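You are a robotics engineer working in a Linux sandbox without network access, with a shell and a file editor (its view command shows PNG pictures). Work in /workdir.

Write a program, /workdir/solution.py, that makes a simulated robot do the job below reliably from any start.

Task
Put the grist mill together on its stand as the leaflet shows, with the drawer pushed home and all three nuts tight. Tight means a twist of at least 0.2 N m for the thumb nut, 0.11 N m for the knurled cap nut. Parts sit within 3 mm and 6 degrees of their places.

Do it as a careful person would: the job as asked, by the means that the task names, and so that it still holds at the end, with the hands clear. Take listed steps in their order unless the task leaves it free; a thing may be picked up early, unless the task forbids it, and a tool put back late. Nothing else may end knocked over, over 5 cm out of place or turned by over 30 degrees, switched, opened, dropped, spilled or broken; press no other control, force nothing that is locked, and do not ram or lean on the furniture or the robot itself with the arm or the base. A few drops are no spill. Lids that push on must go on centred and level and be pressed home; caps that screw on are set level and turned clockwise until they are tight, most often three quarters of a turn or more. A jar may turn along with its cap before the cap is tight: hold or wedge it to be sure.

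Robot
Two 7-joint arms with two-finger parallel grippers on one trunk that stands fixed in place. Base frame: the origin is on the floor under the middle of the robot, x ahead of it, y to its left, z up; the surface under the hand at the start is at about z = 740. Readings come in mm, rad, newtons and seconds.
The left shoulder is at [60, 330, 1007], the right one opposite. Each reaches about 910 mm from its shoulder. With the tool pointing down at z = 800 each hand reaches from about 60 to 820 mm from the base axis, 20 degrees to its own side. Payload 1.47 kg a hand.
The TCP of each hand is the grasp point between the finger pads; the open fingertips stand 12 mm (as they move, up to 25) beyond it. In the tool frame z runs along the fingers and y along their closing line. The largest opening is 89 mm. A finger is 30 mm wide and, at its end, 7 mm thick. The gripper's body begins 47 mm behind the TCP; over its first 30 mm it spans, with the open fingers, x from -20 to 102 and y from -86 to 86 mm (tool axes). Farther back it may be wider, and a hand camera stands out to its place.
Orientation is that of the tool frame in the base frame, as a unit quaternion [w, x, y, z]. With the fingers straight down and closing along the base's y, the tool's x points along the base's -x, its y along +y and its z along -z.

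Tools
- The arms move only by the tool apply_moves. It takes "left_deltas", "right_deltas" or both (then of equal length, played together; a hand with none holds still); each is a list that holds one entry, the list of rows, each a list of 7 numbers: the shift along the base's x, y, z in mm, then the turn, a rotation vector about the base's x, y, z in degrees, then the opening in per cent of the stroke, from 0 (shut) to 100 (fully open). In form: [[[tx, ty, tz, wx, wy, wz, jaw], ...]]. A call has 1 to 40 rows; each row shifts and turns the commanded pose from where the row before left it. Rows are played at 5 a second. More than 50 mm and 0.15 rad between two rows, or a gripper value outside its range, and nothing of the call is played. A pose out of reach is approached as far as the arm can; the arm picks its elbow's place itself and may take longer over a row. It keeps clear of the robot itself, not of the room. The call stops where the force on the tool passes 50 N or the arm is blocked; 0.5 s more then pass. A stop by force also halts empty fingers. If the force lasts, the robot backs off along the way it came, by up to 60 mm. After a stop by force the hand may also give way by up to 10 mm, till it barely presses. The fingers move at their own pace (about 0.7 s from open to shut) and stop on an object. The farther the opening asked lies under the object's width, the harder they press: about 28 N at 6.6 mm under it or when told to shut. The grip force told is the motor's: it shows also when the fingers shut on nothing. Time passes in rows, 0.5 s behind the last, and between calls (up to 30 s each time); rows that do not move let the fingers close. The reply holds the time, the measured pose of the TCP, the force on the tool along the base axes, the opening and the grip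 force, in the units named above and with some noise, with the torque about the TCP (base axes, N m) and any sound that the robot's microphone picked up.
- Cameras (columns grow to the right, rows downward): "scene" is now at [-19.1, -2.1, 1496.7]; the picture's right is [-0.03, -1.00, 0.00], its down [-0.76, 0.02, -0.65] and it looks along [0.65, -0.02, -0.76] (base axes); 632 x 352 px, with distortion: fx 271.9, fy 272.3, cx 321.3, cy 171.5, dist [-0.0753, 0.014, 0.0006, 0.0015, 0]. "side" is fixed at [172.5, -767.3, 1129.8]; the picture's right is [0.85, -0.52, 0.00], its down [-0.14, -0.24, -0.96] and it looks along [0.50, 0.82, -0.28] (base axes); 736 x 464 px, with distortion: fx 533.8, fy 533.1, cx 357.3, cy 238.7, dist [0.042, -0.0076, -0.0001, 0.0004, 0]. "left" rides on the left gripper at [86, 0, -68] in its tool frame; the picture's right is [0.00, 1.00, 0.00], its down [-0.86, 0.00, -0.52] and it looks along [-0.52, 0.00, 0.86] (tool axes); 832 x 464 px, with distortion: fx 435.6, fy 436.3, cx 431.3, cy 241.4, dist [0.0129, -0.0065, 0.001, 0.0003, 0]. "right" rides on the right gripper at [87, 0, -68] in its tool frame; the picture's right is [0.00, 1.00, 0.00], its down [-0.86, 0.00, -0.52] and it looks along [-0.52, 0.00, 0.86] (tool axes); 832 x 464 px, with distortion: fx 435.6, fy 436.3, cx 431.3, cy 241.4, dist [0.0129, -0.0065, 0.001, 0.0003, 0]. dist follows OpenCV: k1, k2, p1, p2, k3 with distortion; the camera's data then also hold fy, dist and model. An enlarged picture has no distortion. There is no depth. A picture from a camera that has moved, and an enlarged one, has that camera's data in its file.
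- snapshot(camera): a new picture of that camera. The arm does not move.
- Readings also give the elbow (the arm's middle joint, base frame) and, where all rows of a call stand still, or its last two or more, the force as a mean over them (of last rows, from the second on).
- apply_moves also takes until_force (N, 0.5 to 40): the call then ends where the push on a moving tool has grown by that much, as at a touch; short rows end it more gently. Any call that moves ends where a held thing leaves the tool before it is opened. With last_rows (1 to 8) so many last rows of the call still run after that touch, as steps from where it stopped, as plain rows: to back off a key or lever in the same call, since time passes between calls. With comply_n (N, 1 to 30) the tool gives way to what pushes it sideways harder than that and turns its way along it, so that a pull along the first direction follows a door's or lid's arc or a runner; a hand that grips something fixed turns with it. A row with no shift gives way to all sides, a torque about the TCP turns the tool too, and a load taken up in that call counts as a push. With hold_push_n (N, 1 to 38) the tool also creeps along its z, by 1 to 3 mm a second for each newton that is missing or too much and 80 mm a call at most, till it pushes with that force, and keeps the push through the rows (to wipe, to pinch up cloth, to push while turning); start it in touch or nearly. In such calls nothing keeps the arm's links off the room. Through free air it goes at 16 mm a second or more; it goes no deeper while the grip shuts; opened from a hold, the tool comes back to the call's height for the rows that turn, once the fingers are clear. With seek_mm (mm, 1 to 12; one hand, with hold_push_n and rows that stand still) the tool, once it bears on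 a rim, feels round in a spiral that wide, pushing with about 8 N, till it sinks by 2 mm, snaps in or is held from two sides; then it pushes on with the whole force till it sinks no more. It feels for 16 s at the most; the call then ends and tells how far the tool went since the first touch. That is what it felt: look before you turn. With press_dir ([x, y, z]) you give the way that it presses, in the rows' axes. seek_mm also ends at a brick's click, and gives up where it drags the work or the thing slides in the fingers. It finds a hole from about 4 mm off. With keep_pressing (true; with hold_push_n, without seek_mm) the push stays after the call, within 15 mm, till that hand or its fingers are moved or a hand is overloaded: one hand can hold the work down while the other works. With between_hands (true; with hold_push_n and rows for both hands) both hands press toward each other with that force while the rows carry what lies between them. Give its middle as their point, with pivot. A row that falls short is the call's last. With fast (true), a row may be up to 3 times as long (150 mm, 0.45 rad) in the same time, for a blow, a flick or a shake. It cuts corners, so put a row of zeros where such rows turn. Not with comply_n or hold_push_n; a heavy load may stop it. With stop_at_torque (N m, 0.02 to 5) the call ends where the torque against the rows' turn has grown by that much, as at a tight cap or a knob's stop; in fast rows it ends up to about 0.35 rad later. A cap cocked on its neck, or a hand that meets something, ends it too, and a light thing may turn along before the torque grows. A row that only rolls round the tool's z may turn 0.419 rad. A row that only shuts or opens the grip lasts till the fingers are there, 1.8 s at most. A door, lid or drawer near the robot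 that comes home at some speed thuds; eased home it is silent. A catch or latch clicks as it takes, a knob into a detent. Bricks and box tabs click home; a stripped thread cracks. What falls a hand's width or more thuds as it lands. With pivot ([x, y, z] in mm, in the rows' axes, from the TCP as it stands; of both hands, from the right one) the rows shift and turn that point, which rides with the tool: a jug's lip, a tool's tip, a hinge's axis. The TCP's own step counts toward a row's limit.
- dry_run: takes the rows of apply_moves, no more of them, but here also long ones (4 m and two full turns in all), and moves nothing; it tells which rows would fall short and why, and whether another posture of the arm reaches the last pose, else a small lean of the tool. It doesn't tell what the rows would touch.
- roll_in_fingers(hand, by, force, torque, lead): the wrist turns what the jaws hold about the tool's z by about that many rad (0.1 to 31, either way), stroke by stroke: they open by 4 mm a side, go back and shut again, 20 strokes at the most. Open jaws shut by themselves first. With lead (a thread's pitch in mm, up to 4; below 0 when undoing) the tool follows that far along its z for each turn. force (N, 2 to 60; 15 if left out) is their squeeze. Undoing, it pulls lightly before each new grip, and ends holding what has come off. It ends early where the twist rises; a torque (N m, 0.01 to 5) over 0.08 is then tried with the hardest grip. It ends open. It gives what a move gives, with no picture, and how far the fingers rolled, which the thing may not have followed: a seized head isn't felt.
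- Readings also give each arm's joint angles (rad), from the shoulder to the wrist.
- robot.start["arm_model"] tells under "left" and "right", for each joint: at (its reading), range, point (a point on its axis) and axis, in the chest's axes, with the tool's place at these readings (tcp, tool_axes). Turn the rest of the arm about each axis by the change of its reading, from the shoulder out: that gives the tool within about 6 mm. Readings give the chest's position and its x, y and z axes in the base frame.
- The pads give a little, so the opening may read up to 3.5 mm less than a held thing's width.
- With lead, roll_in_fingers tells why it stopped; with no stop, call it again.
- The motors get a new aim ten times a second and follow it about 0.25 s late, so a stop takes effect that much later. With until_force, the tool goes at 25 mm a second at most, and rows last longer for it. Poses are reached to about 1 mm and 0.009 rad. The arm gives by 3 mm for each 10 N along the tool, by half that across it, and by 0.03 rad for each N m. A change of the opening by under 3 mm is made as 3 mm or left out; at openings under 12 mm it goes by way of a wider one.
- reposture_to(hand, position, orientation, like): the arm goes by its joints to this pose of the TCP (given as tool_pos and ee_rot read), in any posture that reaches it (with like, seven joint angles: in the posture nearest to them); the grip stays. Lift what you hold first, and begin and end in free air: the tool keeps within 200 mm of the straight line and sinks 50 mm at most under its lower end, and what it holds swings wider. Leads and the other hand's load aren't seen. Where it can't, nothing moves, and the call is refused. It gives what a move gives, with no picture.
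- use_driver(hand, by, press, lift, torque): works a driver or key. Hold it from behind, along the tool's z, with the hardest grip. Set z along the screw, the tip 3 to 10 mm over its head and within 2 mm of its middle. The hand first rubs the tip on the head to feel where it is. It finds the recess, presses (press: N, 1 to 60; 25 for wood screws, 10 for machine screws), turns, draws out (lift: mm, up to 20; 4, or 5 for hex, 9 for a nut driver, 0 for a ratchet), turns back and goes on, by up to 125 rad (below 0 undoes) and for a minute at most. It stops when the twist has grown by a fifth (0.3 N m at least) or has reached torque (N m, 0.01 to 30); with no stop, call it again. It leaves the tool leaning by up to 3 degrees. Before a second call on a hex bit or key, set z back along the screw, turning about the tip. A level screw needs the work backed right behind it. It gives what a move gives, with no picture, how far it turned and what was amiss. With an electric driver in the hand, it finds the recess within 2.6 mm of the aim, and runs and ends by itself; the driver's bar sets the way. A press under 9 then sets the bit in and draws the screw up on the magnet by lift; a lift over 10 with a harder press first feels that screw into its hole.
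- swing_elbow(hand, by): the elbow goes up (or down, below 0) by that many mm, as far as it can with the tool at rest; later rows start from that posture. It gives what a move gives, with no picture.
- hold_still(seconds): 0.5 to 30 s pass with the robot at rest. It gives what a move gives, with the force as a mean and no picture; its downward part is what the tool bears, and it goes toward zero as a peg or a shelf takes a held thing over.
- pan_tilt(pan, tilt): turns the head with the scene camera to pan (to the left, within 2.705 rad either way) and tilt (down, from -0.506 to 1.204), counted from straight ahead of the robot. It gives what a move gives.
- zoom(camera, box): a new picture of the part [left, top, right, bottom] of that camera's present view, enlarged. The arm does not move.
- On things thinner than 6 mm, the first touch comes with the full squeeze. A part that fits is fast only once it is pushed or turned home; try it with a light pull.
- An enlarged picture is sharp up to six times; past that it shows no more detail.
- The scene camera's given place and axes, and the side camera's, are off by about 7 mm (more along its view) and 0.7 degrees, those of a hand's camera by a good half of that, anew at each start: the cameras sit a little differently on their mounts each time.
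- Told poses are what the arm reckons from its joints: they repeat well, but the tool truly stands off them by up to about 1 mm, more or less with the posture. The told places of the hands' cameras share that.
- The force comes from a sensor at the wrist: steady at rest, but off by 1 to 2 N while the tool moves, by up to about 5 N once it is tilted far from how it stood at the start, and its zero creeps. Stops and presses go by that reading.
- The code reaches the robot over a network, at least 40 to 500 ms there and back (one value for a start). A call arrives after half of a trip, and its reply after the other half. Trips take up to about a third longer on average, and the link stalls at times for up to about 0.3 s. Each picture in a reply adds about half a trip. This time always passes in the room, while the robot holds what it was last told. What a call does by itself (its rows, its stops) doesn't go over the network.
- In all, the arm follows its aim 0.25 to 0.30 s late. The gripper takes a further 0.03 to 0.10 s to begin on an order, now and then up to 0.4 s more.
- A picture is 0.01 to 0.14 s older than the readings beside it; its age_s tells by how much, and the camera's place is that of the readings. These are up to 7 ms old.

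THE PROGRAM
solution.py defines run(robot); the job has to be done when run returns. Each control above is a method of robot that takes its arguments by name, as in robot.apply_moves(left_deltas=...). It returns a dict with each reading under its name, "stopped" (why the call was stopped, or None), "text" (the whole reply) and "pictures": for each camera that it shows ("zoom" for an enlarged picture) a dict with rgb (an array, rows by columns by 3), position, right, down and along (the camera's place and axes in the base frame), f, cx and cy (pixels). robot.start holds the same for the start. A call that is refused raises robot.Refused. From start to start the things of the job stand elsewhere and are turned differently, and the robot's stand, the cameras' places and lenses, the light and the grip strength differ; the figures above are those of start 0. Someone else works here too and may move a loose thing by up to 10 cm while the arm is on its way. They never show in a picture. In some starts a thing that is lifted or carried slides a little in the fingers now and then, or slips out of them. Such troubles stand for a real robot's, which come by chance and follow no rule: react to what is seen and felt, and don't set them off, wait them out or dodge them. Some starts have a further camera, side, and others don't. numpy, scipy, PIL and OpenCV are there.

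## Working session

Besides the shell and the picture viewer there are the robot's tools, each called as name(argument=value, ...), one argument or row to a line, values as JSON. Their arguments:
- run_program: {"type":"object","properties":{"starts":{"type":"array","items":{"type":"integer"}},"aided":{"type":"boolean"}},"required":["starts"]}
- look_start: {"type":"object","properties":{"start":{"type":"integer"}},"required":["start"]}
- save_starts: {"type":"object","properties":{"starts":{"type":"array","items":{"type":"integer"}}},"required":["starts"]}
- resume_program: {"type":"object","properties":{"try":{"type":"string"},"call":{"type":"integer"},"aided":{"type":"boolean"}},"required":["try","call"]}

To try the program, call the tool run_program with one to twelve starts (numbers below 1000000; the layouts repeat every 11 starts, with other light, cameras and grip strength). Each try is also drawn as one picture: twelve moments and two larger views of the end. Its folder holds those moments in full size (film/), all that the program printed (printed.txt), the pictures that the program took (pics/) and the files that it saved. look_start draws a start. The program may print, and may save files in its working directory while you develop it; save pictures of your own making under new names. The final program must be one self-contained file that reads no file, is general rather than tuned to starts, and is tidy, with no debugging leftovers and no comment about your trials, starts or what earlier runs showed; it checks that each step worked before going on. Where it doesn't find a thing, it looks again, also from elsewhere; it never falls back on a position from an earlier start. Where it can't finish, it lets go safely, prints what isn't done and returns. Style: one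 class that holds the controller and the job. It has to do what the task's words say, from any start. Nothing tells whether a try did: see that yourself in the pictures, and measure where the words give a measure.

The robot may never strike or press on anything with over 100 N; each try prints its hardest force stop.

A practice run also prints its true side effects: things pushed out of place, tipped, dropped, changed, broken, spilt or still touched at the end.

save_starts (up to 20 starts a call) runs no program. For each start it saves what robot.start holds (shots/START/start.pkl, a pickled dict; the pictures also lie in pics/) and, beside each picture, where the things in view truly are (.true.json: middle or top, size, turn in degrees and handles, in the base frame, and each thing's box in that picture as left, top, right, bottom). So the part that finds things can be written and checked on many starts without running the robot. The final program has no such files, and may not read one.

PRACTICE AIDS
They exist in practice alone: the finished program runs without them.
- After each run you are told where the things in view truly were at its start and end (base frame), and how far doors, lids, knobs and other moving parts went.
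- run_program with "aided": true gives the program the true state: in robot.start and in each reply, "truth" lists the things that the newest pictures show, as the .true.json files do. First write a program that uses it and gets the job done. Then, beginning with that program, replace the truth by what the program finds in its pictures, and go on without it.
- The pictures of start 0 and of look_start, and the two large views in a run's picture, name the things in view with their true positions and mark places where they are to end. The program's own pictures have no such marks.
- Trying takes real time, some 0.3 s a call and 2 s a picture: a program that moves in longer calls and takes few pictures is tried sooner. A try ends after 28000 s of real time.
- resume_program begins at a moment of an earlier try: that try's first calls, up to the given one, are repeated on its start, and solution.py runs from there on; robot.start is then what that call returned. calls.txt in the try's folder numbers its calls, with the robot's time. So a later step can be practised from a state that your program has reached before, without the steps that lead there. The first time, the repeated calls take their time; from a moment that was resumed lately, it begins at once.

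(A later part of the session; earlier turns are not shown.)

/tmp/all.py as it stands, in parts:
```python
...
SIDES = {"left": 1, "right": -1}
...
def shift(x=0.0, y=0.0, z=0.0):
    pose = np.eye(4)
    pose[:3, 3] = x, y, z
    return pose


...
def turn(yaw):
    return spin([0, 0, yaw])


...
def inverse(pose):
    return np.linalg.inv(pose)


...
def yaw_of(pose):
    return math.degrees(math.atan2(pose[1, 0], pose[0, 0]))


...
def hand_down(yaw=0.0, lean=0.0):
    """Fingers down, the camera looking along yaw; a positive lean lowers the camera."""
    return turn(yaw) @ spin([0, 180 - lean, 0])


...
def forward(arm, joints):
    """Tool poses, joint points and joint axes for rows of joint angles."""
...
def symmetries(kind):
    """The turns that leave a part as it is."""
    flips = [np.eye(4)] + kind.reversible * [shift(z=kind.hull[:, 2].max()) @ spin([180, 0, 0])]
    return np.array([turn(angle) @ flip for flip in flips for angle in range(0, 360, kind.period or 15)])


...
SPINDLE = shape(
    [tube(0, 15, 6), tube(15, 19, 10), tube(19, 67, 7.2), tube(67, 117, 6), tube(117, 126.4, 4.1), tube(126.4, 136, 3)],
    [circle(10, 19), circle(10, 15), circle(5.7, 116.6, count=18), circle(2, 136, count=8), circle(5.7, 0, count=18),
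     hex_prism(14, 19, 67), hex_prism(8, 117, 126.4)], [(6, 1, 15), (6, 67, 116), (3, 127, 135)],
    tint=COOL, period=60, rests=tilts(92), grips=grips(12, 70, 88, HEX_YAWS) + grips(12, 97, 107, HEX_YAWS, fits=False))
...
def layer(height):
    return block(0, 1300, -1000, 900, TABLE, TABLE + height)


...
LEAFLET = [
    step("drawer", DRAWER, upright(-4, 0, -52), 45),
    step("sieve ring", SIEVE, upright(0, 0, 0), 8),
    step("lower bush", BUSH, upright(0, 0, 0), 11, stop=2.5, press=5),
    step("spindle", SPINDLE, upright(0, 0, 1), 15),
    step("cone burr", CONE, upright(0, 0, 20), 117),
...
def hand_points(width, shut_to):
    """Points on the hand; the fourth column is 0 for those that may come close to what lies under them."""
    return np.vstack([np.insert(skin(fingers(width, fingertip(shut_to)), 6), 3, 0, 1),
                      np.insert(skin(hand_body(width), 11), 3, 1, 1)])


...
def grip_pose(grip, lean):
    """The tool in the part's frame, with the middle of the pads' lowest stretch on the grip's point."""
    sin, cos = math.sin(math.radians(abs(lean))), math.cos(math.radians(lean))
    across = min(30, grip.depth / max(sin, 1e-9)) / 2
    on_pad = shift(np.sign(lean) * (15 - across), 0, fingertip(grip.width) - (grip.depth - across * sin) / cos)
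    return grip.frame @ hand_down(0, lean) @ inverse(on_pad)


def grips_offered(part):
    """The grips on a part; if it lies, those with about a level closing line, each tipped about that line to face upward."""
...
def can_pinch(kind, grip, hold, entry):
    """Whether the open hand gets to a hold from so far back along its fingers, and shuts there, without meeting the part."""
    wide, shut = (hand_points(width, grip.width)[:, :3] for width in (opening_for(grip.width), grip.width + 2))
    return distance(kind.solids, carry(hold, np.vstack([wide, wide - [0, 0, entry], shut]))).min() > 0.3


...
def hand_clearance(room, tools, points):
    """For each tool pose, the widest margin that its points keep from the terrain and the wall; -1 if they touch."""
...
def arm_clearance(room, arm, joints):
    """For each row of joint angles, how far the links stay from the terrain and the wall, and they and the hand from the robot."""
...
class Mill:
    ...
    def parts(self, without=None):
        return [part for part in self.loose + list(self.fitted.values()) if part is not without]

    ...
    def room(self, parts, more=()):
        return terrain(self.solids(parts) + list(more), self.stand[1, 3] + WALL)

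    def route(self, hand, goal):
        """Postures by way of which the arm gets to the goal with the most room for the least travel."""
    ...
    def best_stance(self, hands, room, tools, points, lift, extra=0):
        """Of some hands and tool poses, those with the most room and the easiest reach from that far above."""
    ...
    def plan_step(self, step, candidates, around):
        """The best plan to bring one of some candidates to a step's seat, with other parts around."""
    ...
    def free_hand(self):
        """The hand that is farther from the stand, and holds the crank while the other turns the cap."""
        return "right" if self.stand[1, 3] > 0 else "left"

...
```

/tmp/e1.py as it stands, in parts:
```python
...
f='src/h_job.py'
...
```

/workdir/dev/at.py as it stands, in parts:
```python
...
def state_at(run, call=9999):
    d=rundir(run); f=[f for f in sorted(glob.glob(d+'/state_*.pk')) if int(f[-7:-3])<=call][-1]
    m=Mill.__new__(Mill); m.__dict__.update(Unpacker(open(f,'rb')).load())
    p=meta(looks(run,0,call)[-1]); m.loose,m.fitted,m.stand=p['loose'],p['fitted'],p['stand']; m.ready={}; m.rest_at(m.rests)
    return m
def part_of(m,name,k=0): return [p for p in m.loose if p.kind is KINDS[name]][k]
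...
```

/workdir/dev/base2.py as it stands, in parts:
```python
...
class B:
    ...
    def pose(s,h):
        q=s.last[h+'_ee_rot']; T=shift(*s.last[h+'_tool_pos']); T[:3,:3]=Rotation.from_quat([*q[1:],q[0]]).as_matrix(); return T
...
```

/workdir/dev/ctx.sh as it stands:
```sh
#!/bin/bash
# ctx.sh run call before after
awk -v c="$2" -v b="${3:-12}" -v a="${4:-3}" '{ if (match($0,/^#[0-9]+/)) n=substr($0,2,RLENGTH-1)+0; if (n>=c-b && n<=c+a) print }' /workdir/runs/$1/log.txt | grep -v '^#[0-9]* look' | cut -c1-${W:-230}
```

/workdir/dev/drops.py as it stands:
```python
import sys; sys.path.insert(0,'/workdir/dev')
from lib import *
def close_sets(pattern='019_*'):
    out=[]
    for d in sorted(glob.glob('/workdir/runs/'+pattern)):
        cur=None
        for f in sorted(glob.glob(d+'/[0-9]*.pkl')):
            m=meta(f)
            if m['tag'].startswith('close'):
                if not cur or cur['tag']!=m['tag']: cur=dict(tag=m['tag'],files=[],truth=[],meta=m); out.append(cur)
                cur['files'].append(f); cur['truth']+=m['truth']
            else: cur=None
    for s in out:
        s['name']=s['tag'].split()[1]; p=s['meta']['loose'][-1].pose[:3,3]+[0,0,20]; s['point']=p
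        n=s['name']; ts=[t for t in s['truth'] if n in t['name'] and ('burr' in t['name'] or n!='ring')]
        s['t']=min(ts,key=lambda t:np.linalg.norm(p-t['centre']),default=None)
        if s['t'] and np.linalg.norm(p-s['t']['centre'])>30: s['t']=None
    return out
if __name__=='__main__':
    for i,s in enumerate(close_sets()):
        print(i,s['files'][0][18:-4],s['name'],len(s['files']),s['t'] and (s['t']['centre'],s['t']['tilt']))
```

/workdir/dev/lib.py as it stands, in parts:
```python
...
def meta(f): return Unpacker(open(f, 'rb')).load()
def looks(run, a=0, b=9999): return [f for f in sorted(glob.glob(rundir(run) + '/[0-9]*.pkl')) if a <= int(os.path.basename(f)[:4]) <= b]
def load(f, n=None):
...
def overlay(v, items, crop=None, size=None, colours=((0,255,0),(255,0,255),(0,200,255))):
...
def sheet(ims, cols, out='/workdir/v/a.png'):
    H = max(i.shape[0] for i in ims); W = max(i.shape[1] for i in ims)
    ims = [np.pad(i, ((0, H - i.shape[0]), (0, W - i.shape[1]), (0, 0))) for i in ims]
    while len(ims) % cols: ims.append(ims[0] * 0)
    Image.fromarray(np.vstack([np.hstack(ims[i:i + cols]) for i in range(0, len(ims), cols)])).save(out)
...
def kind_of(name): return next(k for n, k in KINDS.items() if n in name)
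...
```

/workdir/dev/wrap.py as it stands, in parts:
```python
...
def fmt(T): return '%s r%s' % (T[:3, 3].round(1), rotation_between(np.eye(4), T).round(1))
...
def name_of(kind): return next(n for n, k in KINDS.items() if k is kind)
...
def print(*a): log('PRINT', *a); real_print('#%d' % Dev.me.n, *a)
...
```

```bash
cd /workdir; export OMP_NUM_THREADS=1 OPENBLAS_NUM_THREADS=1; W=170 dev/ctx.sh 023_start50 208 14 0; grep -E '^== (examine|fetched)|PRINT|    pin' runs/023_start50/log.txt | sed -e 's/stand \[[^;]*;//' | cut -c1-150 | awk '/where it was/{p=1} p' | uniq | grep -v '^== exam' | head -n 26; cat > /tmp/t.py <<'EOF'
import sys; sys.path.insert(0,'/workdir/dev')
from at import *
L=looks('023_start50',195,270); print([f[-8:-4] for f in L])
V=[load(f) for f in L]
ims=[overlay(v,[],size=(416,232)) for v in V[:4]]+[overlay(v,[],size=(416,232)) for v in V[-8:]]
sheet(ims,3)
for t in V[-1].pic['truth']:
    if 'spindle' in t['name']: print(t)
m=state_at('023_start56'); part=part_of(m,'spindle'); room=m.room(m.parts(part))
for g in grips_offered(part):
    hold=grip_pose(g,0); pts=hand_points(26,12)
    print(fmt(g.frame),g.depth,can_pinch(SPINDLE,g,hold,20),hand_clearance(room,part.pose@symmetries(SPINDLE)@hold,pts))
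print([(name_of(p.kind),fmt(p.pose)) for p in m.loose if np.hypot(*(p.pose[:2,3]-[470,30]))<200])
EOF
python3 /tmp/t.py
```

```text
    fit spindle 0.67 d [ 0.2 -0.5  0. ] r[-0. -0.  1.]
#196 t332 apply r[ 0.  0. 60.  0.  0.  0.] until_f=12 -> [ 760.9 -323.6  904.4] w11.9 F[0.3, -0.1, -1.4] j7 1.35 
== fetched spindle right lean -10 cost 0.8 width 12.0
#197 t333 repos r  -> [ 761.3 -323.5  953.8] w11.9 F[0.5, 0.0, -0.9] j7 1.32 
#198 t335 repos r  -> [627.  -28.2 927. ] w11.9 F[0.7, 0.0, 0.0] j7 1.66 
    TRUTH held mill spindle [  8.94 -15.36 -34.1 ] yaw -100.0 tilt 22
    fit spindle 0.33 d [-0.  -0.4 -0. ] r[-0.2 -0.   0.1]
    fit spindle 0.32 d [ 1.2 -3.2  3.3] r[-1.9 -0.8  0.1]
    fit stand 0.76 d [ 0.2  0.  -0. ] r[0.  0.  0.1]
#201 t337 apply r[ 0.   0.4 -6.7  0.2  0.  -0.7]  -> [627.  -27.1 920.9] w11.5 F[0.0, 0.9, 1.8] j7 1.67 
#202 t339 apply r[  0.    0.  -27.1   0.    0.    0. ] until_f=7 -> [627.  -27.5 892.8] w11.5 F[0.2, 0.2, 0.3] j7 1.68 
#203 t340 apply r[0. 0. 0. 0. 0. 0.]  -> [627.  -27.6 892.8] w17.8 F[0.4, 0.2, 0.6] j7 1.68 
#204 t341 apply r[ 0.  0. 12.  0.  0.  0.] until_f=8 -> [626.7 -27.7 905.1] w17.8 F[0.3, 0.0, 0.3] j7 1.68 
#205 t342 apply r[0. 0. 0. 0. 0. 0.]  -> [626.7 -27.8 905.1] w25.9 F[0.3, -0.2, 0.1] j7 1.68 
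#206 t344 apply r[ 0.  0. 18.  0.  0.  0.] until_f=8 -> [627.3 -27.7 923.2] w25.9 F[0.4, -0.2, 0.3] j7 1.67 
    fit spindle 0.26 d [-0.3  0.2  0. ] r[ 0.  -0.   0.8]
PRINT fit the spindle: the part isn't seen in its seat
PRINT fit the spindle: the part isn't where it was
    pin spindle score 0.21 ev -37.9 [700.4  35.9 759.5] r[-0.2  0.2 28.4]
    pin spindle score 0.39 ev 50.3 [ 667.4 -111.1  809.5] r[-87.1  58.5  84.1]
    pin spindle score 0.37 ev 37.6 [ 669.3 -113.6  808.5] r[-90.1  55.8  87. ]
    pin spindle score 0.40 ev 26.3 [675.9  53.9 768. ] r[ 55.5  75.9 -80.3]
    pin spindle score 0.26 ev -3.5 [527.5 177.8 750.5] r[ 47.9  82.6 -46.3]
    pin spindle score 0.17 ev -40.5 [560.2 189.1 770.3] r[-1.  -0.4 -5.9]
    pin spindle score 0.20 ev -43.7 [537.  273.2 781.7] r[ 36.   77.6 -72.9]
    pin spindle score 0.29 ev 0.1 [ 670.9 -130.8  756.5] r[-60.3  80.4  76.2]
    pin spindle score 0.70 ev 202.3 [ 670.8 -109.1  806.1] r[-83.3  32.7  80.5]
== fetched spindle right lean 0 cost 7.9 width 12.0
== fetched spindle left lean 0 cost 0.0 width 12.0
== fetched cone right lean -48 cost 4.4 width 37.6
== fetched worm right lean -48 cost 4.4 width 27.8
== fetched housing left lean -55 cost 7.6 width 66.6
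PRINT fit the ring burr: the part slipped out of the fingers
    pin ring score 0.83 ev 304.8 [558.9 231.  740. ] r[ 0.  -0.  73.9]
== fetched ring left lean -55 cost 5.0 width 56.9
== fetched hopper left lean -37 cost 4.6 width 4.0
== fetched sleeve right lean -10 cost 2.3 width 16.0
== fetched sleeve right lean -10 cost 1.2 width 16.0
PRINT fit the bridge bar: the part slipped out of the fingers
    pin bar score 0.61 ev 79.5 [670.4 -26.4 759.7] r[-11.6  11.2  92.9]
    pin bar score 0.22 ev -35.9 [609.7   8.4 912.1] r[4.9 4.5 3.4]
    pin bar score 0.38 ev 33.3 [645.4  38.5 740.1] r[-0.  -0.1 -0.1]
    pin bar score 0.16 ev -59.0 [551.8 136.3 740. ] r[  0.   -0.  113.2]
['0195', '0200', '0208', '0215', '0218', '0221', '0224', '0227', '0232', '0235', '0238', '0241', '0244', '0248', '0251', '0254', '0257', '0260', '0263', '0267', '0270']
{'name': 'mill spindle', 'centre': [640.0, -51.0, 817.0], 'size': [20.0, 20.0, 136.0], 'yaw': -142.0, 'tilt': 79, 'foot_top_z': [791.0, 844.0]}
[ 0.  0. 88.] rot[-12.14  92.21  11.56] 4.828434930679023 True [-1 -1 -1 -1 -1 -1]
[  0.   0. 107.] rot[-12.14  92.21  11.56] 3.9038317717911615 True [-1 -1 -1 -1 -1 -1]
[ 0.  0. 88.] rot[ 12.14 -92.21  11.56] 4.8284349306790215 True [-1 -1 -1 -1 -1 -1]
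[  0.   0. 107.] rot[ 12.14 -92.21  11.56] 3.9038317717911593 True [-1 -1 -1 -1 -1 -1]
[ 0.  0. 88.] rot[ -0.   -92.84  -0.  ] 2.3473179278956326 True [-1 -1 -1 -1 -1 -1]
[ 0.  0. 88.] rot[ 0.   92.84  0.  ] 2.3473179278956304 True [-1 -1 -1 -1 -1 -1]
[('spindle', '[485.96 -37.06 750.16] rot[-85.97  54.05  70.45]'), ('nut', '[520. 140. 740.] rot[ 0.    0.   11.22]')]
```

View /workdir/v/a.png

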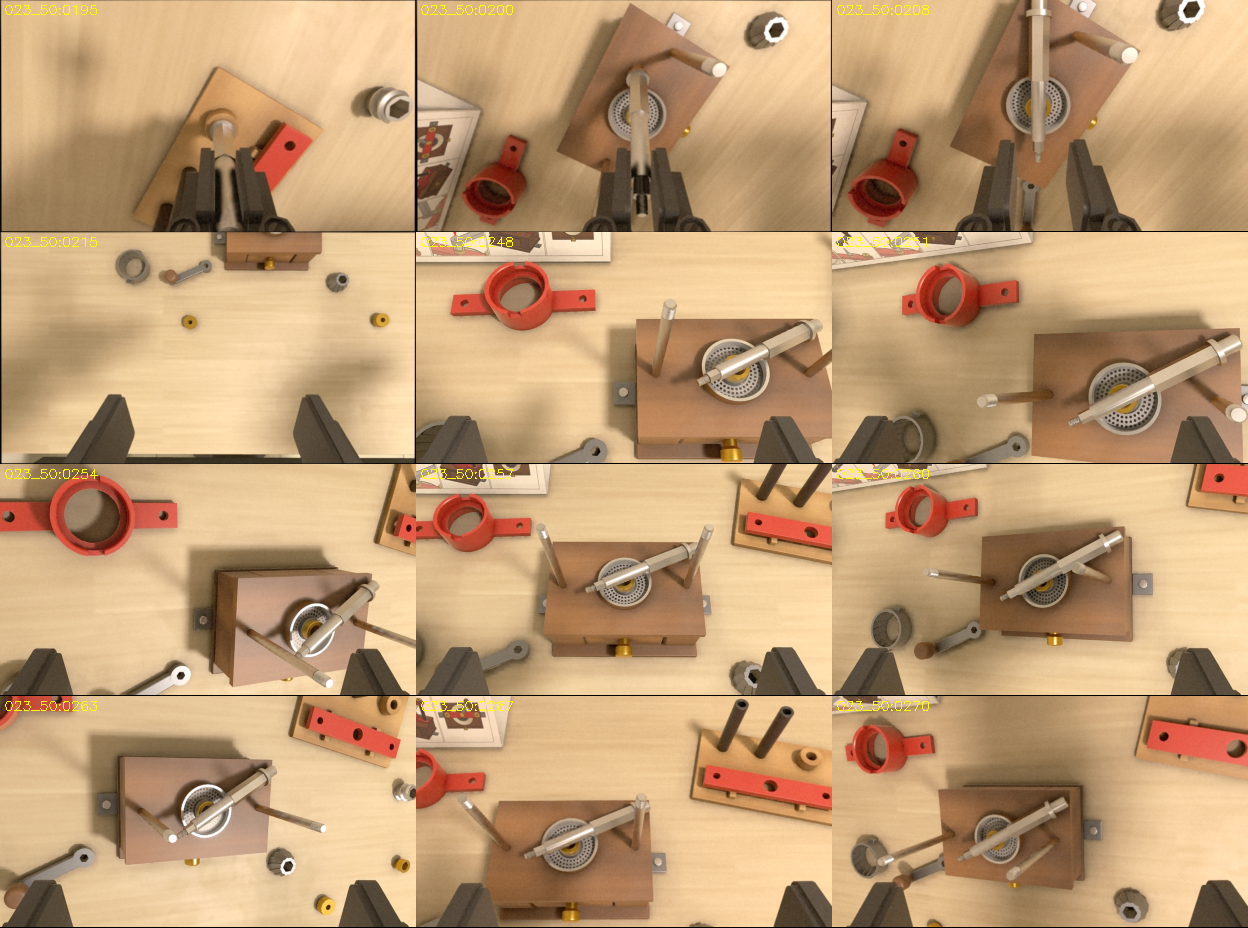

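```bash
cd /workdir; export OMP_NUM_THREADS=1 OPENBLAS_NUM_THREADS=1; echo 53; W=200 dev/ctx.sh 023_start53 618 9 0 | grep -v TEXT;  W=200 dev/ctx.sh 023_start53 672 7 0| grep -v TEXT; echo 53b;  W=160 dev/ctx.sh 023_start53 409 8 0; echo 52; W=200 dev/ctx.sh 023_start52 619 6 2; echo 54; W=160 dev/ctx.sh 023_start54 121 6 6; echo 55; W=160 dev/ctx.sh 023_start55 572 14 0; cat > /tmp/t.py <<'EOF'
import sys; sys.path.insert(0,'/workdir/dev')
from at import *
ims=[]
for run,n,name in (('023_start53',618,'cap nut'),('023_start53',672,'cap nut'),('023_start55',572,'crank')):
    v=load(looks(run,n-3,n)[-1]); k=kind_of(name); ims+=[overlay(v,[],size=(416,232)),overlay(v,[(k,v.pic['fits'][-1][1])],crop=300)]
    print([t for t in v.pic['truth'] if name in t['name']], fmt(v.pic['stand']))
sheet(ims[::2]+ims[1::2],3)
EOF
python3 /tmp/t.py
```

```text
53
#609 t1610 apply l[ 0.3  0.8  2.1 -0.4 -0.4 -0. ] until_f=6 -> [628.6  68.7 956.8] w33.1 F[0.4, -0.1, -0.1] j7 -0.70 
#610 t1660 roll_ l by=14,force=15,torque=0.2,lead=1.0 -> [627.8  69.5 955.8] w33.1 F[0.0, 0.1, -0.7] j7 -2.04 
#611 t1662 apply l[ 0.2 -0.3  1.  -0.6  0.3 -0. ] until_f=6 -> [627.7  69.2 956.5] w33.1 F[0.1, 0.4, -0.4] j7 -2.05 
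#612 t1730 roll_ l by=14,force=15,torque=0.2,lead=1.0 -> [627.6  68.2 953.9] w32.4 F[0.2, -0.3, 0.2] j7 1.20 it turns too hard, or the strokes slip, at about 0.17 N m
#613 t1731 apply l[ 0.4  1.   2.9  0.3 -0.3 -0. ] until_f=6 -> [628.3  69.1 957. ] w32.4 F[0.5, -0.1, -0.4] j7 1.20 
#614 t1743 roll_ l by=14,force=15,torque=0.2,lead=1.0 -> [628.4  68.3 956.8] w32.4 F[0.4, -0.2, -0.3] j7 0.99 the twist at the wrist rose to the torque asked for
#615 t1745 apply l[0. 0. 0. 0. 0. 0.]  -> [628.4  68.3 956.7] w40.5 F[0.4, -0.3, -0.3] j7 0.99 
#616 t1747 apply l[ 2.6  1.7 41.9 -2.4  8.3  0. ] until_f=15 -> [631.3  70.  998.8] w40.5 F[0.4, 0.2, -0.7] j7 0.90 
    fit cap 0.79 d [ 0.3 -0.1 -0. ] r[ 0. -0.  0.]
PRINT fit the cap nut: the nut isn't down on its seat
#665 t1835 apply l[0. 0. 0. 0. 0. 0.]  -> [ 300.7  360.1 1100.2] w36.1 F[0.4, -0.5, 0.1] j7 -0.17 
#666 t1838 repos l  -> [631.   69.4 998.9] w36.1 F[0.6, 0.1, -0.3] j7 -2.48 
#667 t1841 apply l[ -3.   -0.8 -41.8   2.1  -7.7  -0. ] until_f=6 -> [628.6  69.2 958.2] w36.1 F[-0.2, -0.3, -0.4] j7 -2.44 
#668 t1860 roll_ l by=14,force=15,torque=0.2,lead=1.0 -> [628.3  68.1 957.3] w32.4 F[0.5, -0.4, -0.2] j7 0.34 the twist at the wrist rose to the torque asked for
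#669 t1862 apply l[0. 0. 0. 0. 0. 0.]  -> [628.3  68.1 957.2] w40.5 F[0.4, -0.3, -0.1] j7 0.34 
#670 t1864 apply l[ 2.7  1.9 41.4 -2.2  8.2 -0.1] until_f=15 -> [631.1  69.9 998.7] w40.5 F[0.5, 0.3, -0.4] j7 0.33 
    fit cap 0.74 d [-0.3 -0.3 -0. ] r[-0. -0.  0.]
PRINT fit the cap nut: the nut isn't down on its seat
53b
    fit bar 0.74 d [-0.   0.1  0. ] r[-0.   0.   0.1]
==== fit the left thumb nut (call 401)
#402 t875 repos r  -> [ 299.4 -359.8 1099.5] w41.6 F[-0.2, 0.4, 0.4] j7 -0.18 
#403 t876 apply l[0. 0. 0. 0. 0. 0.]  -> [ 300.2  360.1 1100.4] w40.7 F[0.1, 0.1, 0.1] j7 -0.18 
#404 t880 repos l  -> [528.4 -80.6 827.4] w40.7 F[-0.2, 0.6, 0.0] j7 -2.38 
    fit nut 0.76 d [ 0.4  0.5 -0. ] r[0. 0. 0.]
#407 t883 apply l[  0.4   0.5 -10.    0.    0.   -0. ]  -> [529.5 -79.7 818.6] w40.7 F[-0.5, 0.5, 0.3] j7 -2.38 
#408 t886 apply l[  0.   0. -50.   0.   0.   0.] until_f=6 -> [529.1 -79.7 768.2] w40.7 F[0.0, 0.4, 0.1] j7 -2.37 
#409 t888 apply l[0. 0. 0. 0. 0. 0.]  -> [529.1 -79.6 768. ] w0.0 F[0.0, 0.3, 0.2] j7 -2.37 
PRINT fit the left thumb nut: the fingers have missed the part
52
#613 t1261 repos r  -> [ 589.4  -28.5 1042.2] w28.4 F[1.1, 0.0, -0.1] j7 0.85 
    fit crank 0.79 d [ 1.8 -0.9 -0. ] r[-4.  -5.1  0.8]
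#616 t1265 repos r  -> [ 299.8 -359.7 1100. ] w28.4 F[0.1, -0.3, 0.2] j7 -0.18 
#617 t1266 apply l[0. 0. 0. 0. 0. 0.]  -> [ 300.1  359.4 1100.5] w60.0 F[0.1, 1.2, 0.9] j7 -0.18 
#618 t1268 repos l  -> [ 300.8  359.4 1219.7] w60.0 F[0.2, 1.2, 0.9] j7 -0.16 
#619 t1272 repos l  -> [ 473.4  163.3 1084.9] w60.0 F[0.6, 0.9, 1.0] j7 -0.25 stopped (left hand): the arm was blocked; the commanded pose is now the measured one
     TEXT ['the left forearm leant on something, up to 37 N']
PRINT fit the cap nut: stopped (left hand): the arm was blocked; the commanded pose is now the measured one
#620 t1273 apply l[0. 0. 0. 0. 0. 0.]  -> [ 473.4  163.4 1084.7] w68.0 F[0.3, 0.8, 1.0] j7 -0.25 
#621 t1274 apply l[ 0.  0. 20.  0.  0.  0.] until_f=15 -> [ 473.5  162.8 1105.5] w68.0 F[0.2, 0.9, 0.8] j7 -0.25 
54
#115 t193 apply r[  0.   0. -63.  -0.   0.  -0.] until_f=5 -> [ 420.5 -218.8  768.1] w26.8 F[0.4, -0.1, 0.2] j7 2.20 stopped in row 4 (right hand): TOUCH
#116 t195 apply r[0. 0. 0. 0. 0. 0.]  -> [ 419.5 -220.   768.3] w32.0 F[0.5, -0.1, 0.1] j7 2.19 
#117 t196 apply r[ 0.  0. 12.  0.  0.  0.] until_f=8 -> [ 419.3 -220.3  780.4] w32.0 F[0.5, 0.0, -0.2] j7 2.20 
#118 t197 apply r[0. 0. 0. 0. 0. 0.]  -> [ 419.4 -220.2  780.5] w40.0 F[0.3, -0.1, -0.2] j7 2.20 
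#119 t200 apply r[ 0.  0. 48.  0.  0.  0.] until_f=8 -> [ 419.3 -220.4  828.2] w40.0 F[0.4, 0.0, 0.1] j7 2.21 
#120 t204 repos r  -> [ 300.  -360.2 1099.8] w40.0 F[0.5, -0.1, -0.1] j7 -0.18 
#121 t205 apply l[0. 0. 0. 0. 0. 0.]  -> [ 300.   359.4 1099.8] w17.2 F[-0.4, 0.5, 0.1] j7 -0.18 
PRINT fit the drawer: there is no clear way for the arm
#122 t206 apply l[0. 0. 0. 0. 0. 0.]  -> [ 300.   359.4 1099.8] w25.2 F[-0.2, 0.5, 0.2] j7 -0.18 
#123 t207 apply r[0. 0. 0. 0. 0. 0.]  -> [ 300.  -360.2 1099.7] w48.0 F[0.3, 0.0, 0.0] j7 -0.17 
#124 t209 apply l[0. 0. 0. 0. 0. 0.]  -> [ 300.   359.4 1099.8] w88.8 F[-0.4, 0.2, 0.2] j7 -0.18 
#125 t211 repos l  -> [ 361.4   18.9 1027.3] w88.8 F[-0.4, 0.2, 0.2] j7 1.11 
55
    fit crank 0.73 d [ 0. -0. -0.] r[ 0.  -0.   0.2]
#560 t1311 apply l[ 0.  0. 60.  0.  0.  0.] until_f=12 -> [359.6  95.1 826.6] w14.0 F[-1.0, 0.2, -0.2] j7 -1.11 
== fetched crank left lean 0 cost 0.4 width 14.0
#561 t1313 repos l  -> [ 520.6   35.7 1017. ] w14.0 F[-1.1, 0.3, -0.2] j7 0.09 
#562 t1315 repos l  -> [601.3 -16.7 976.6] w14.0 F[-1.5, 0.2, 0.6] j7 0.09 
    TRUTH held mill crank [ 0.31  0.15 -0.2 ] yaw 153.0 tilt 0
    fit crank 0.87 d [-0. -0. -0.] r[0.  0.  0.2]
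    fit crank 0.87 d [-0.  -0.  -0.1] r[0.1 0.1 0.2]
    fit stand 0.91 d [-0.4 -0.1 -0. ] r[-0.  0. -0.]
#565 t1317 apply l[-0.6  0.1 -6.9 -0.  -0.1 -0. ]  -> [600.9 -16.3 969. ] w14.0 F[-1.1, 0.3, -0.2] j7 0.09 
#566 t1320 apply l[  0.    0.  -30.6   0.    0.    0. ] until_f=4 -> [601.6 -16.5 941.5] w14.0 F[-1.6, 0.7, 3.4] j7 0.09 
#567 t1321 apply l[0. 0. 0. 0. 0. 0.]  -> [600.4 -16.  938.6] w20.5 F[-0.9, 0.1, 0.7] j7 0.09 
#568 t1322 apply l[ 0.  0. 12.  0.  0.  0.] until_f=8 -> [600.3 -16.1 951.2] w20.5 F[-1.2, 0.6, 0.5] j7 0.09 
#569 t1323 apply l[0. 0. 0. 0. 0. 0.]  -> [600.4 -16.2 951. ] w28.3 F[-0.8, 0.3, 0.4] j7 0.09 
#570 t1324 apply l[ 0.  0. 18.  0.  0.  0.] until_f=8 -> [600.5 -16.  968.8] w28.3 F[-0.9, 0.4, 0.7] j7 0.09 
    fit crank 0.51 d [-0.2  1.1 -0. ] r[-0.  -0.   1.1]
PRINT fit the crank: the part isn't seen in its seat
[] [627.97  69.21 798.  ] rot[-0.   -0.   -0.14]
[] [627.97  69.21 798.  ] rot[-0.   -0.   -0.14]
[{'name': 'mill crank', 'centre': [596.0, -12.0, 932.0], 'size': [92.0, 23.0, 38.0], 'yaw': 150.0, 'tilt': 5, 'foot_top_z': [909.0, 955.0]}] [627.89 -30.03 798.  ] rot[-0.   -0.   -0.12]
```

View /workdir/v/a.png

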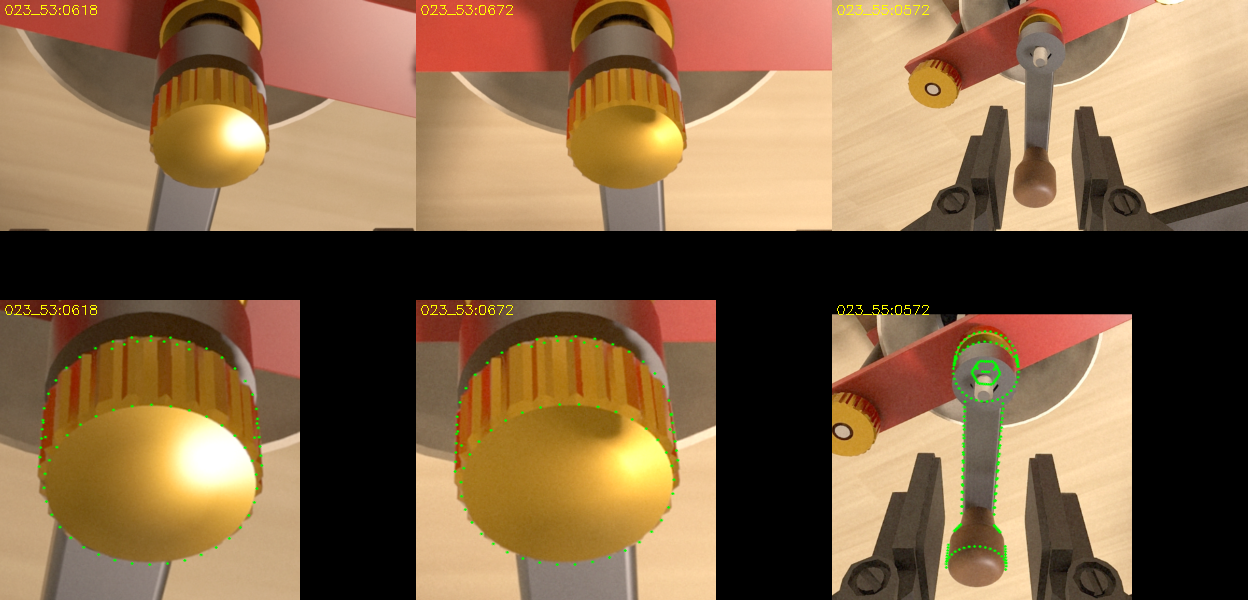

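```bash
cd /workdir; export OMP_NUM_THREADS=1 OPENBLAS_NUM_THREADS=1; grep -n 'leant\|blocked\|REFUSED' runs/02[23]*/log.txt | cut -c1-140 | awk -F: '{print $1, $3, $4}' | sort | uniq -c; sed -n '615,626p' runs/023_start52/calls.txt | cut -c1-330; cat > /tmp/t.py <<'EOF'
import sys; sys.path.insert(0,'/workdir/dev')
from at import *
m=state_at('023_start54',125); m.held={h:None for h in SIDES}
m.joints=lambda h: m.rests[h]; m.opening=lambda h: 17.2
plan=m.plan_step(LEAFLET[0],m.loose,m.parts()); print(plan.cost,plan.hand,plan.lean,plan.joints,m.rests['left'])
arm=m.arms['left']; room=m.room(m.parts(),[layer(30)]); pts=hand_points(17,17)
path=np.linspace(m.rests['left'],plan.joints,14); T,P,_=forward(arm,path)
print(hand_clearance(room,T,pts)); print(arm_clearance(room,arm,path)); print(T[:,:3,3].round(0).T); print(P[:,3].round(0).T, room.wall)
EOF
python3 /tmp/t.py
```

```text
      3 runs/022_start45/log.txt REFUSED reposture_to it found no way there; nothing moved 
      1 runs/023_start47/log.txt REFUSED reposture_to it found no way there; nothing moved 
      2 runs/023_start48/log.txt REFUSED reposture_to it found no way there; nothing moved 
      4 runs/023_start49/log.txt REFUSED reposture_to it found no way there; nothing moved 
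      3 runs/023_start50/log.txt REFUSED reposture_to it found no way there; nothing moved 
      1 runs/023_start51/log.txt REFUSED reposture_to it found no way there; nothing moved 
      1 runs/023_start52/log.txt      TEXT ['the left forearm leant on something, up to 37 N'] 
      1 runs/023_start52/log.txt #619 t1272 repos l  -> [ 473.4  163.3 1084.9] w60.0 F[0.6, 0.9, 1.0] j7 -0.25 stopped (left hand)  the arm was 
      1 runs/023_start52/log.txt PRINT fit the cap nut  stopped (left hand)
      2 runs/023_start52/log.txt REFUSED reposture_to it found no way there; nothing moved 
      2 runs/023_start53/log.txt REFUSED reposture_to it found no way there; nothing moved 
      3 runs/023_start55/log.txt REFUSED reposture_to it found no way there; nothing moved 
      2 runs/023_start56/log.txt REFUSED reposture_to it found no way there; nothing moved 
      1 runs/023_start57/log.txt REFUSED reposture_to it found no way there; nothing moved 
615 1262.1 s zoom
616 1265.2 s reposture_to
617 1266.2 s apply_moves
618 1268.5 s reposture_to
619 1271.9 s reposture_to
620 1272.9 s apply_moves
621 1274.3 s apply_moves
622 1275.3 s apply_moves
623 1276.3 s apply_moves
624 1278.4 s reposture_to
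625 1279.5 s hold_still
626 1279.5 s snapshot
3.3701387919086443 left 0 [ 0.83  0.21 -0.96  2.27  0.25  0.76 -1.29] [-0.18 -1.12 -0.    2.55  0.06  1.37 -0.18]
[24 24 24 16 11  7  7  7 11 16 16 24 24 24]
[ 37.08  18.2    3.17  -7.89 -15.08 -18.71 -19.19 -17.04 -12.8   -6.95   0.1    8.08  16.88  26.58]
[[ 300.  321.  343.  364.  385.  405.  423.  439.  453.  466.  477.  487.  498.  509.]
 [ 360.  356.  352.  348.  345.  342.  340.  339.  340.  343.  349.  357.  367.  380.]
 [1100. 1092. 1081. 1067. 1049. 1028. 1004.  979.  952.  925.  900.  877.  858.  845.]]
[[-177. -161. -141. -117.  -90.  -61.  -31.    0.   31.   60.   88.  113.  134.  152.]
 [ 287.  311.  333.  351.  365.  375.  380.  381.  376.  367.  354.  336.  316.  292.]
 [1181. 1205. 1226. 1245. 1261. 1275. 1286. 1294. 1299. 1302. 1302. 1300. 1295. 1287.]] 479.4815922307646
```

```bash
cd /workdir; export OMP_NUM_THREADS=1 OPENBLAS_NUM_THREADS=1; cat > /tmp/t.py <<'EOF'
import sys; sys.path.insert(0,'/workdir/dev')
from at import *
m=state_at('023_start52',616); m.held={h:None for h in SIDES}
m.joints=lambda h: m.rests[h]; m.opening=lambda h: 60
crank=m.fitted['crank']; f=meta(looks('023_start52',0,616)[-1])['fits'][-1][1]; crank.pose=crank.pose@turn(yaw_of(inverse(crank.pose)@f)); print(fmt(crank.pose), m.free_hand())
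tools = np.array([crank.pose @ shift(70, 0, 27) @ hand_down(yaw, lean) @ shift(z=-86) for lean in (-85, -80) for yaw in (0, 15, -15, 30, -30)])
st=m.best_stance(['left'], m.room(m.parts(crank)), tools, hand_points(60, 26), 0); print(st.cost,st.joints,fmt(st.tool))
R=m.route('left',st.joints); arm=m.arms['left']; room=m.room(m.parts(),[layer(30)])
for j in R: print(j, forward(arm,j)[0][0][:3,3])
path=np.linspace(R[0],R[1],9); T,P,A=forward(arm,path)
print(arm_clearance(room,arm,path)); print('tool',T[:,:3,3].round(0).T); print('elbow',P[:,3].round(0).T); print('wrist',P[:,5].round(0).T); print('j4',path[:,3],'j6',path[:,5]); print(P[0]); print(arm.range.T, room.wall)
EOF
python3 /tmp/t.py; ls runs/023_start52/film; W=200 dev/ctx.sh 023_start52 665 12 4 | grep repos
```

```text
[627.53 -30.24 915.  ] rot[  0.     0.   142.16] left
0.0 [ 2.69 -0.78 -2.21  2.66 -0.23 -1.35 -0.6 ] [504.59  65.25 949.5 ] rot[110.58 -37.9  101.33]
[-0.18 -0.92 -0.    2.11  0.06  1.61 -0.17] [ 300.  360. 1220.]
[ 2.39  0.52 -2.27  2.87 -0.65 -1.2   0.68] [ 437.88  104.96 1099.5 ]
[ 2.69 -0.78 -2.21  2.66 -0.23 -1.35 -0.6 ] [504.59  65.25 949.5 ]
[86.16 21.25 13.63  9.51 36.23 83.86 74.52 54.63 37.02]
tool [[ 300.  403.  489.  542.  565.  569.  559.  522.  438.]
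 [ 360.  392.  385.  355.  320.  283.  235.  171.  105.]
 [1220. 1167. 1082.  993.  929.  909.  937. 1006. 1099.]]
elbow [[-139.  -97.  -33.   33.   86.  111.  104.   65.    3.]
 [ 295.  368.  408.  412.  384.  336.  282.  239.  222.]
 [1226. 1257. 1279. 1292. 1299. 1300. 1297. 1291. 1278.]]
wrist [[ 145.  235.  318.  365.  374.  359.  333.  303.  269.]
 [ 347.  412.  418.  390.  354.  329.  314.  304.  297.]
 [1426. 1362. 1272. 1178. 1100. 1051. 1033. 1041. 1062.]]
j4 [2.11 2.2  2.3  2.39 2.49 2.59 2.68 2.78 2.87] j6 [ 1.61  1.26  0.91  0.56  0.21 -0.14 -0.49 -0.85 -1.2 ]
[[  59.87  329.99 1007.  ]
 [  59.87  329.99 1007.  ]
 [-169.67  288.78 1184.37]
 [-138.51  294.62 1226.13]
 [ 145.21  347.19 1426.27]
 [ 145.21  347.19 1426.27]
 [ 248.77  360.03 1360.77]]
[[-3.05 -2.02 -3.05 -0.05 -3.05 -1.66 -3.05]
 [ 3.05  2.06  3.05  3.16  3.05  3.11  3.05]] 529.7578774568925
00_0s.png
01_36s.png
02_88s.png
03_147s.png
04_213s.png
05_298s.png
06_457s.png
07_636s.png
08_788s.png
09_965s.png
10_1288s.png
11_1569s.png
#653 t1311 repos r  -> [ 711.5 -130.9 1067. ] w88.7 F[0.6, 0.1, -0.1] j7 0.47 
#656 t1314 repos r  -> [ 588.9  -30.5 1043.3] w88.7 F[0.7, 0.1, 0.2] j7 0.86 
#659 t1318 repos r  -> [ 299.7 -360.2 1099.5] w88.7 F[0.3, 0.0, 0.0] j7 -0.17 
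#661 t1323 repos l  -> [541.2  91.4 957.3] w60.0 F[1.3, -0.2, 1.3] j7 -2.53 
#665 t1332 repos r  -> [627.5 -26.8 999.1] w36.4 F[0.4, 0.4, 0.1] j7 2.10 
```

```bash
cd /workdir; cat dev/t_pin.py; cat dev/exp8.py | head -60; ls runs | tr '\n' ' ' | cut -c1-1200
```

```text
import sys; sys.path.insert(0,'/workdir/dev')
from drops import *
S=close_sets(); rng=np.random.default_rng(0); ims=[]
part=int(sys.argv[1]); sel=[int(a) for a in sys.argv[2:]] or range(part,len(S),2)
for i in sel:
    s=S[i]; kind=KINDS[s['name']]; m=s['meta']
    if i==22: s['t']=dict(centre=[452,-82,751],tilt=90)
    if not s['t']: continue
    vs=[load(f) for f in s['files']]
    for v in vs: v.screens+=moved(m['stand'],STAND.solids)
    c=np.array(s['t']['centre']); floor=TABLE+58*(c[2]>805); t=time.time()
    best,fits=pin_down(vs,kind,c+rng.normal(0,3,3),floor)
    mid=carry(best.pose,extent(kind,np.eye(4))[0])
    other=max([f for f in fits if np.degrees(np.arccos(min(1,f.pose[:3,2]@best.pose[:3,2])))>25],key=lambda f:f.evidence,default=None)
    print(i,s['name'],'true',s['t']['tilt'],'got %.0f'%tilt_of(best.pose),'d',(mid-c).round(1),'low %.1f'%(carry(best.pose,kind.hull)[:,2].min()-floor),'sc %.2f ev %.0f'%(best.score,best.evidence),other and 'next %.0f sc %.2f ev %.0f'%(tilt_of(other.pose),other.score,other.evidence),'%.0fs'%(time.time()-t),flush=True)
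    pickle.dump((best.pose),open('/tmp/pin%d.pk'%i,'wb'))


def run(robot):
    """Drop parts on purpose, to collect pictures of how they come to lie."""
    m = Dev(robot)
    rng = np.random.default_rng(int(abs(robot.start['left_tool_pos'][0] * 1000 + robot.start['right_tool_pos'][2] * 7)))
    m.find_stand(); m.calibrate(); m.survey(); m.checkpoint()
    todo = list(m.loose); rng.shuffle(todo)
    todo = sorted(todo, key=lambda p: rng.random() + 0.3 * (p.kind in (NUT, BUSH, SLEEVE) if False else name_of(p.kind) in ('nut', 'bush', 'sleeve')))[:11]
    for part in todo:
        name = name_of(part.kind); m.tag = 'pick ' + name
        try:
            plan = m.fetch(lambda: m.plan(m.room(m.parts(part)), part, part.pose, HOVER))
            hand = plan.hand; load = m.held[hand]
            room = m.room(m.parts()); middle = extent(part.kind, np.eye(4))[0]
            points = np.vstack([hand_points(89, round(load.grip.width)), np.insert(skin(moved(load.in_hand, load.kind.solids), 8), 3, 1, 1)])
            mode = rng.choice(['free', 'part', 'stand', 'turn'], p=[.25, .17, .13, .45]); tools = []
            for _ in range(60):
                xy = np.array([rng.uniform(420, 640), m.stand[1, 3] + SIDES[hand] * rng.uniform(-60, 340)])
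                if mode == 'part': xy = extent((o := m.loose[rng.integers(len(m.loose))]).kind, o.pose)[0][:2] + rng.normal(0, 15, 2)
                if mode == 'stand': xy = m.stand[:2, 3] + rng.uniform(-50, 30, 2)
                h = rng.uniform(50, 200) if mode != 'turn' else rng.uniform(60, 110)
                R = hand_down(rng.uniform(0, 360), rng.uniform(-20, 10) if mode != 'turn' else rng.uniform(-115, -70))
                if mode == 'turn': R = R @ turn(rng.choice([0, 0, 60, -60]))
                tools.append(shift(*xy, TABLE + h + (90 if mode == 'stand' else 0)) @ R @ shift(*-carry(load.in_hand, middle)))
            stance = m.best_stance([hand], room, np.array(tools), points, 0)
            if np.isinf(stance.cost): log('NO DROP PLACE', mode); m.put_down(hand); continue
            m.travel(hand, stance.joints)
            at = carry(m.load_pose(hand), middle); m.held[hand] = None; m.jaws[hand] = min(89, load.grip.width + 30)
            m.play(hand, [[*rng.normal(0, 6, 2), 0, 0, 0, 0]] * 3)
            m.call('hold_still', seconds=2)
        except Trouble as t:
            log('TROUBLE', name, t)
            if 'slipped' not in str(t):
                try:
                    for h in SIDES:
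                        m.back_off(h)
                        if m.held[h]: m.put_down(h)
                except Trouble as t: log('STUCK', t); break
                continue
            mode = 'slip'; hand = min(SIDES, key=m.opening); at = m.tool(hand)[:3, 3]
        try:
            m.loose.append(blob := Record(kind=HOPPER, pose=upright(at[0], at[1], TABLE + 30)))
            m.set_jaws(hand, 89); m.tag = 'wide ' + name
            m.look_down(hand, min(at[0], 750), at[1])
            seen = [t for t in m.truth if name in t['name'] and ('cap' in t['name']) == (name == 'cap') and ('burr' in t['name'] or name != 'ring')
                    and not any(np.linalg.norm(extent(p.kind, p.pose)[0] - t['centre']) < 8 for p in m.loose if p.kind is part.kind)]
            t = min(seen, key=lambda t: np.hypot(*(np.array(t['centre']) - at)[:2]), default=None)
            log('DROP', name, mode, at.round(), t)
            point = np.array(t['centre']) if t else np.array([at[0], at[1], TABLE + 10])
            blob.pose = upright(point[0], point[1], point[2] - 20); blob.kind = HOPPER if extent(part.kind, np.eye(4))[1] > 35 else CONE
            m.tag = 'close ' + name
            m.look_round(point + rng.normal(0, 4, 3), extent(part.kind, np.eye(4))[1] + (30 if t else 70))
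        except Trouble as t: log('TROUBLE2', t)
    m.tag = 'last'
    for hand, side in SIDES.items():
        m.set_jaws(hand, 89)
        for x, y in SURVEY: m.look_down(hand, x, m.stand[1, 3] + side * y)
    m.flush()
002_start0 003_start0 004_start0 005_start0 006_start0 007_start0 007_start1 007_start10 007_start2 007_start3 007_start4 007_start5 007_start6 007_start7 007_start8 007_start9 009_start0 010_start0 011_start0 012_start0 013_start0 014_start0 015_start0 016_start11 016_start12 016_start13 016_start14 016_start15 016_start16 016_start17 016_start18 016_start19 016_start20 016_start21 017_start0 017_start5 018_start23 018_start24 018_start25 018_start26 018_start27 018_start28 018_start29 018_start30 018_start31 018_start32 018_start33 018_start34 019_start35 019_start36 019_start37 019_start38 019_start39 019_start40 019_start41 019_start42 019_start43 019_start44 020_start0 020_start1 021_start45 021_start46 022_start45 023_start46 023_start47 023_start48 023_start49 023_start50 023_start51 023_start52 023_start53 023_start54 023_start55 023_start56 023_start57 
```

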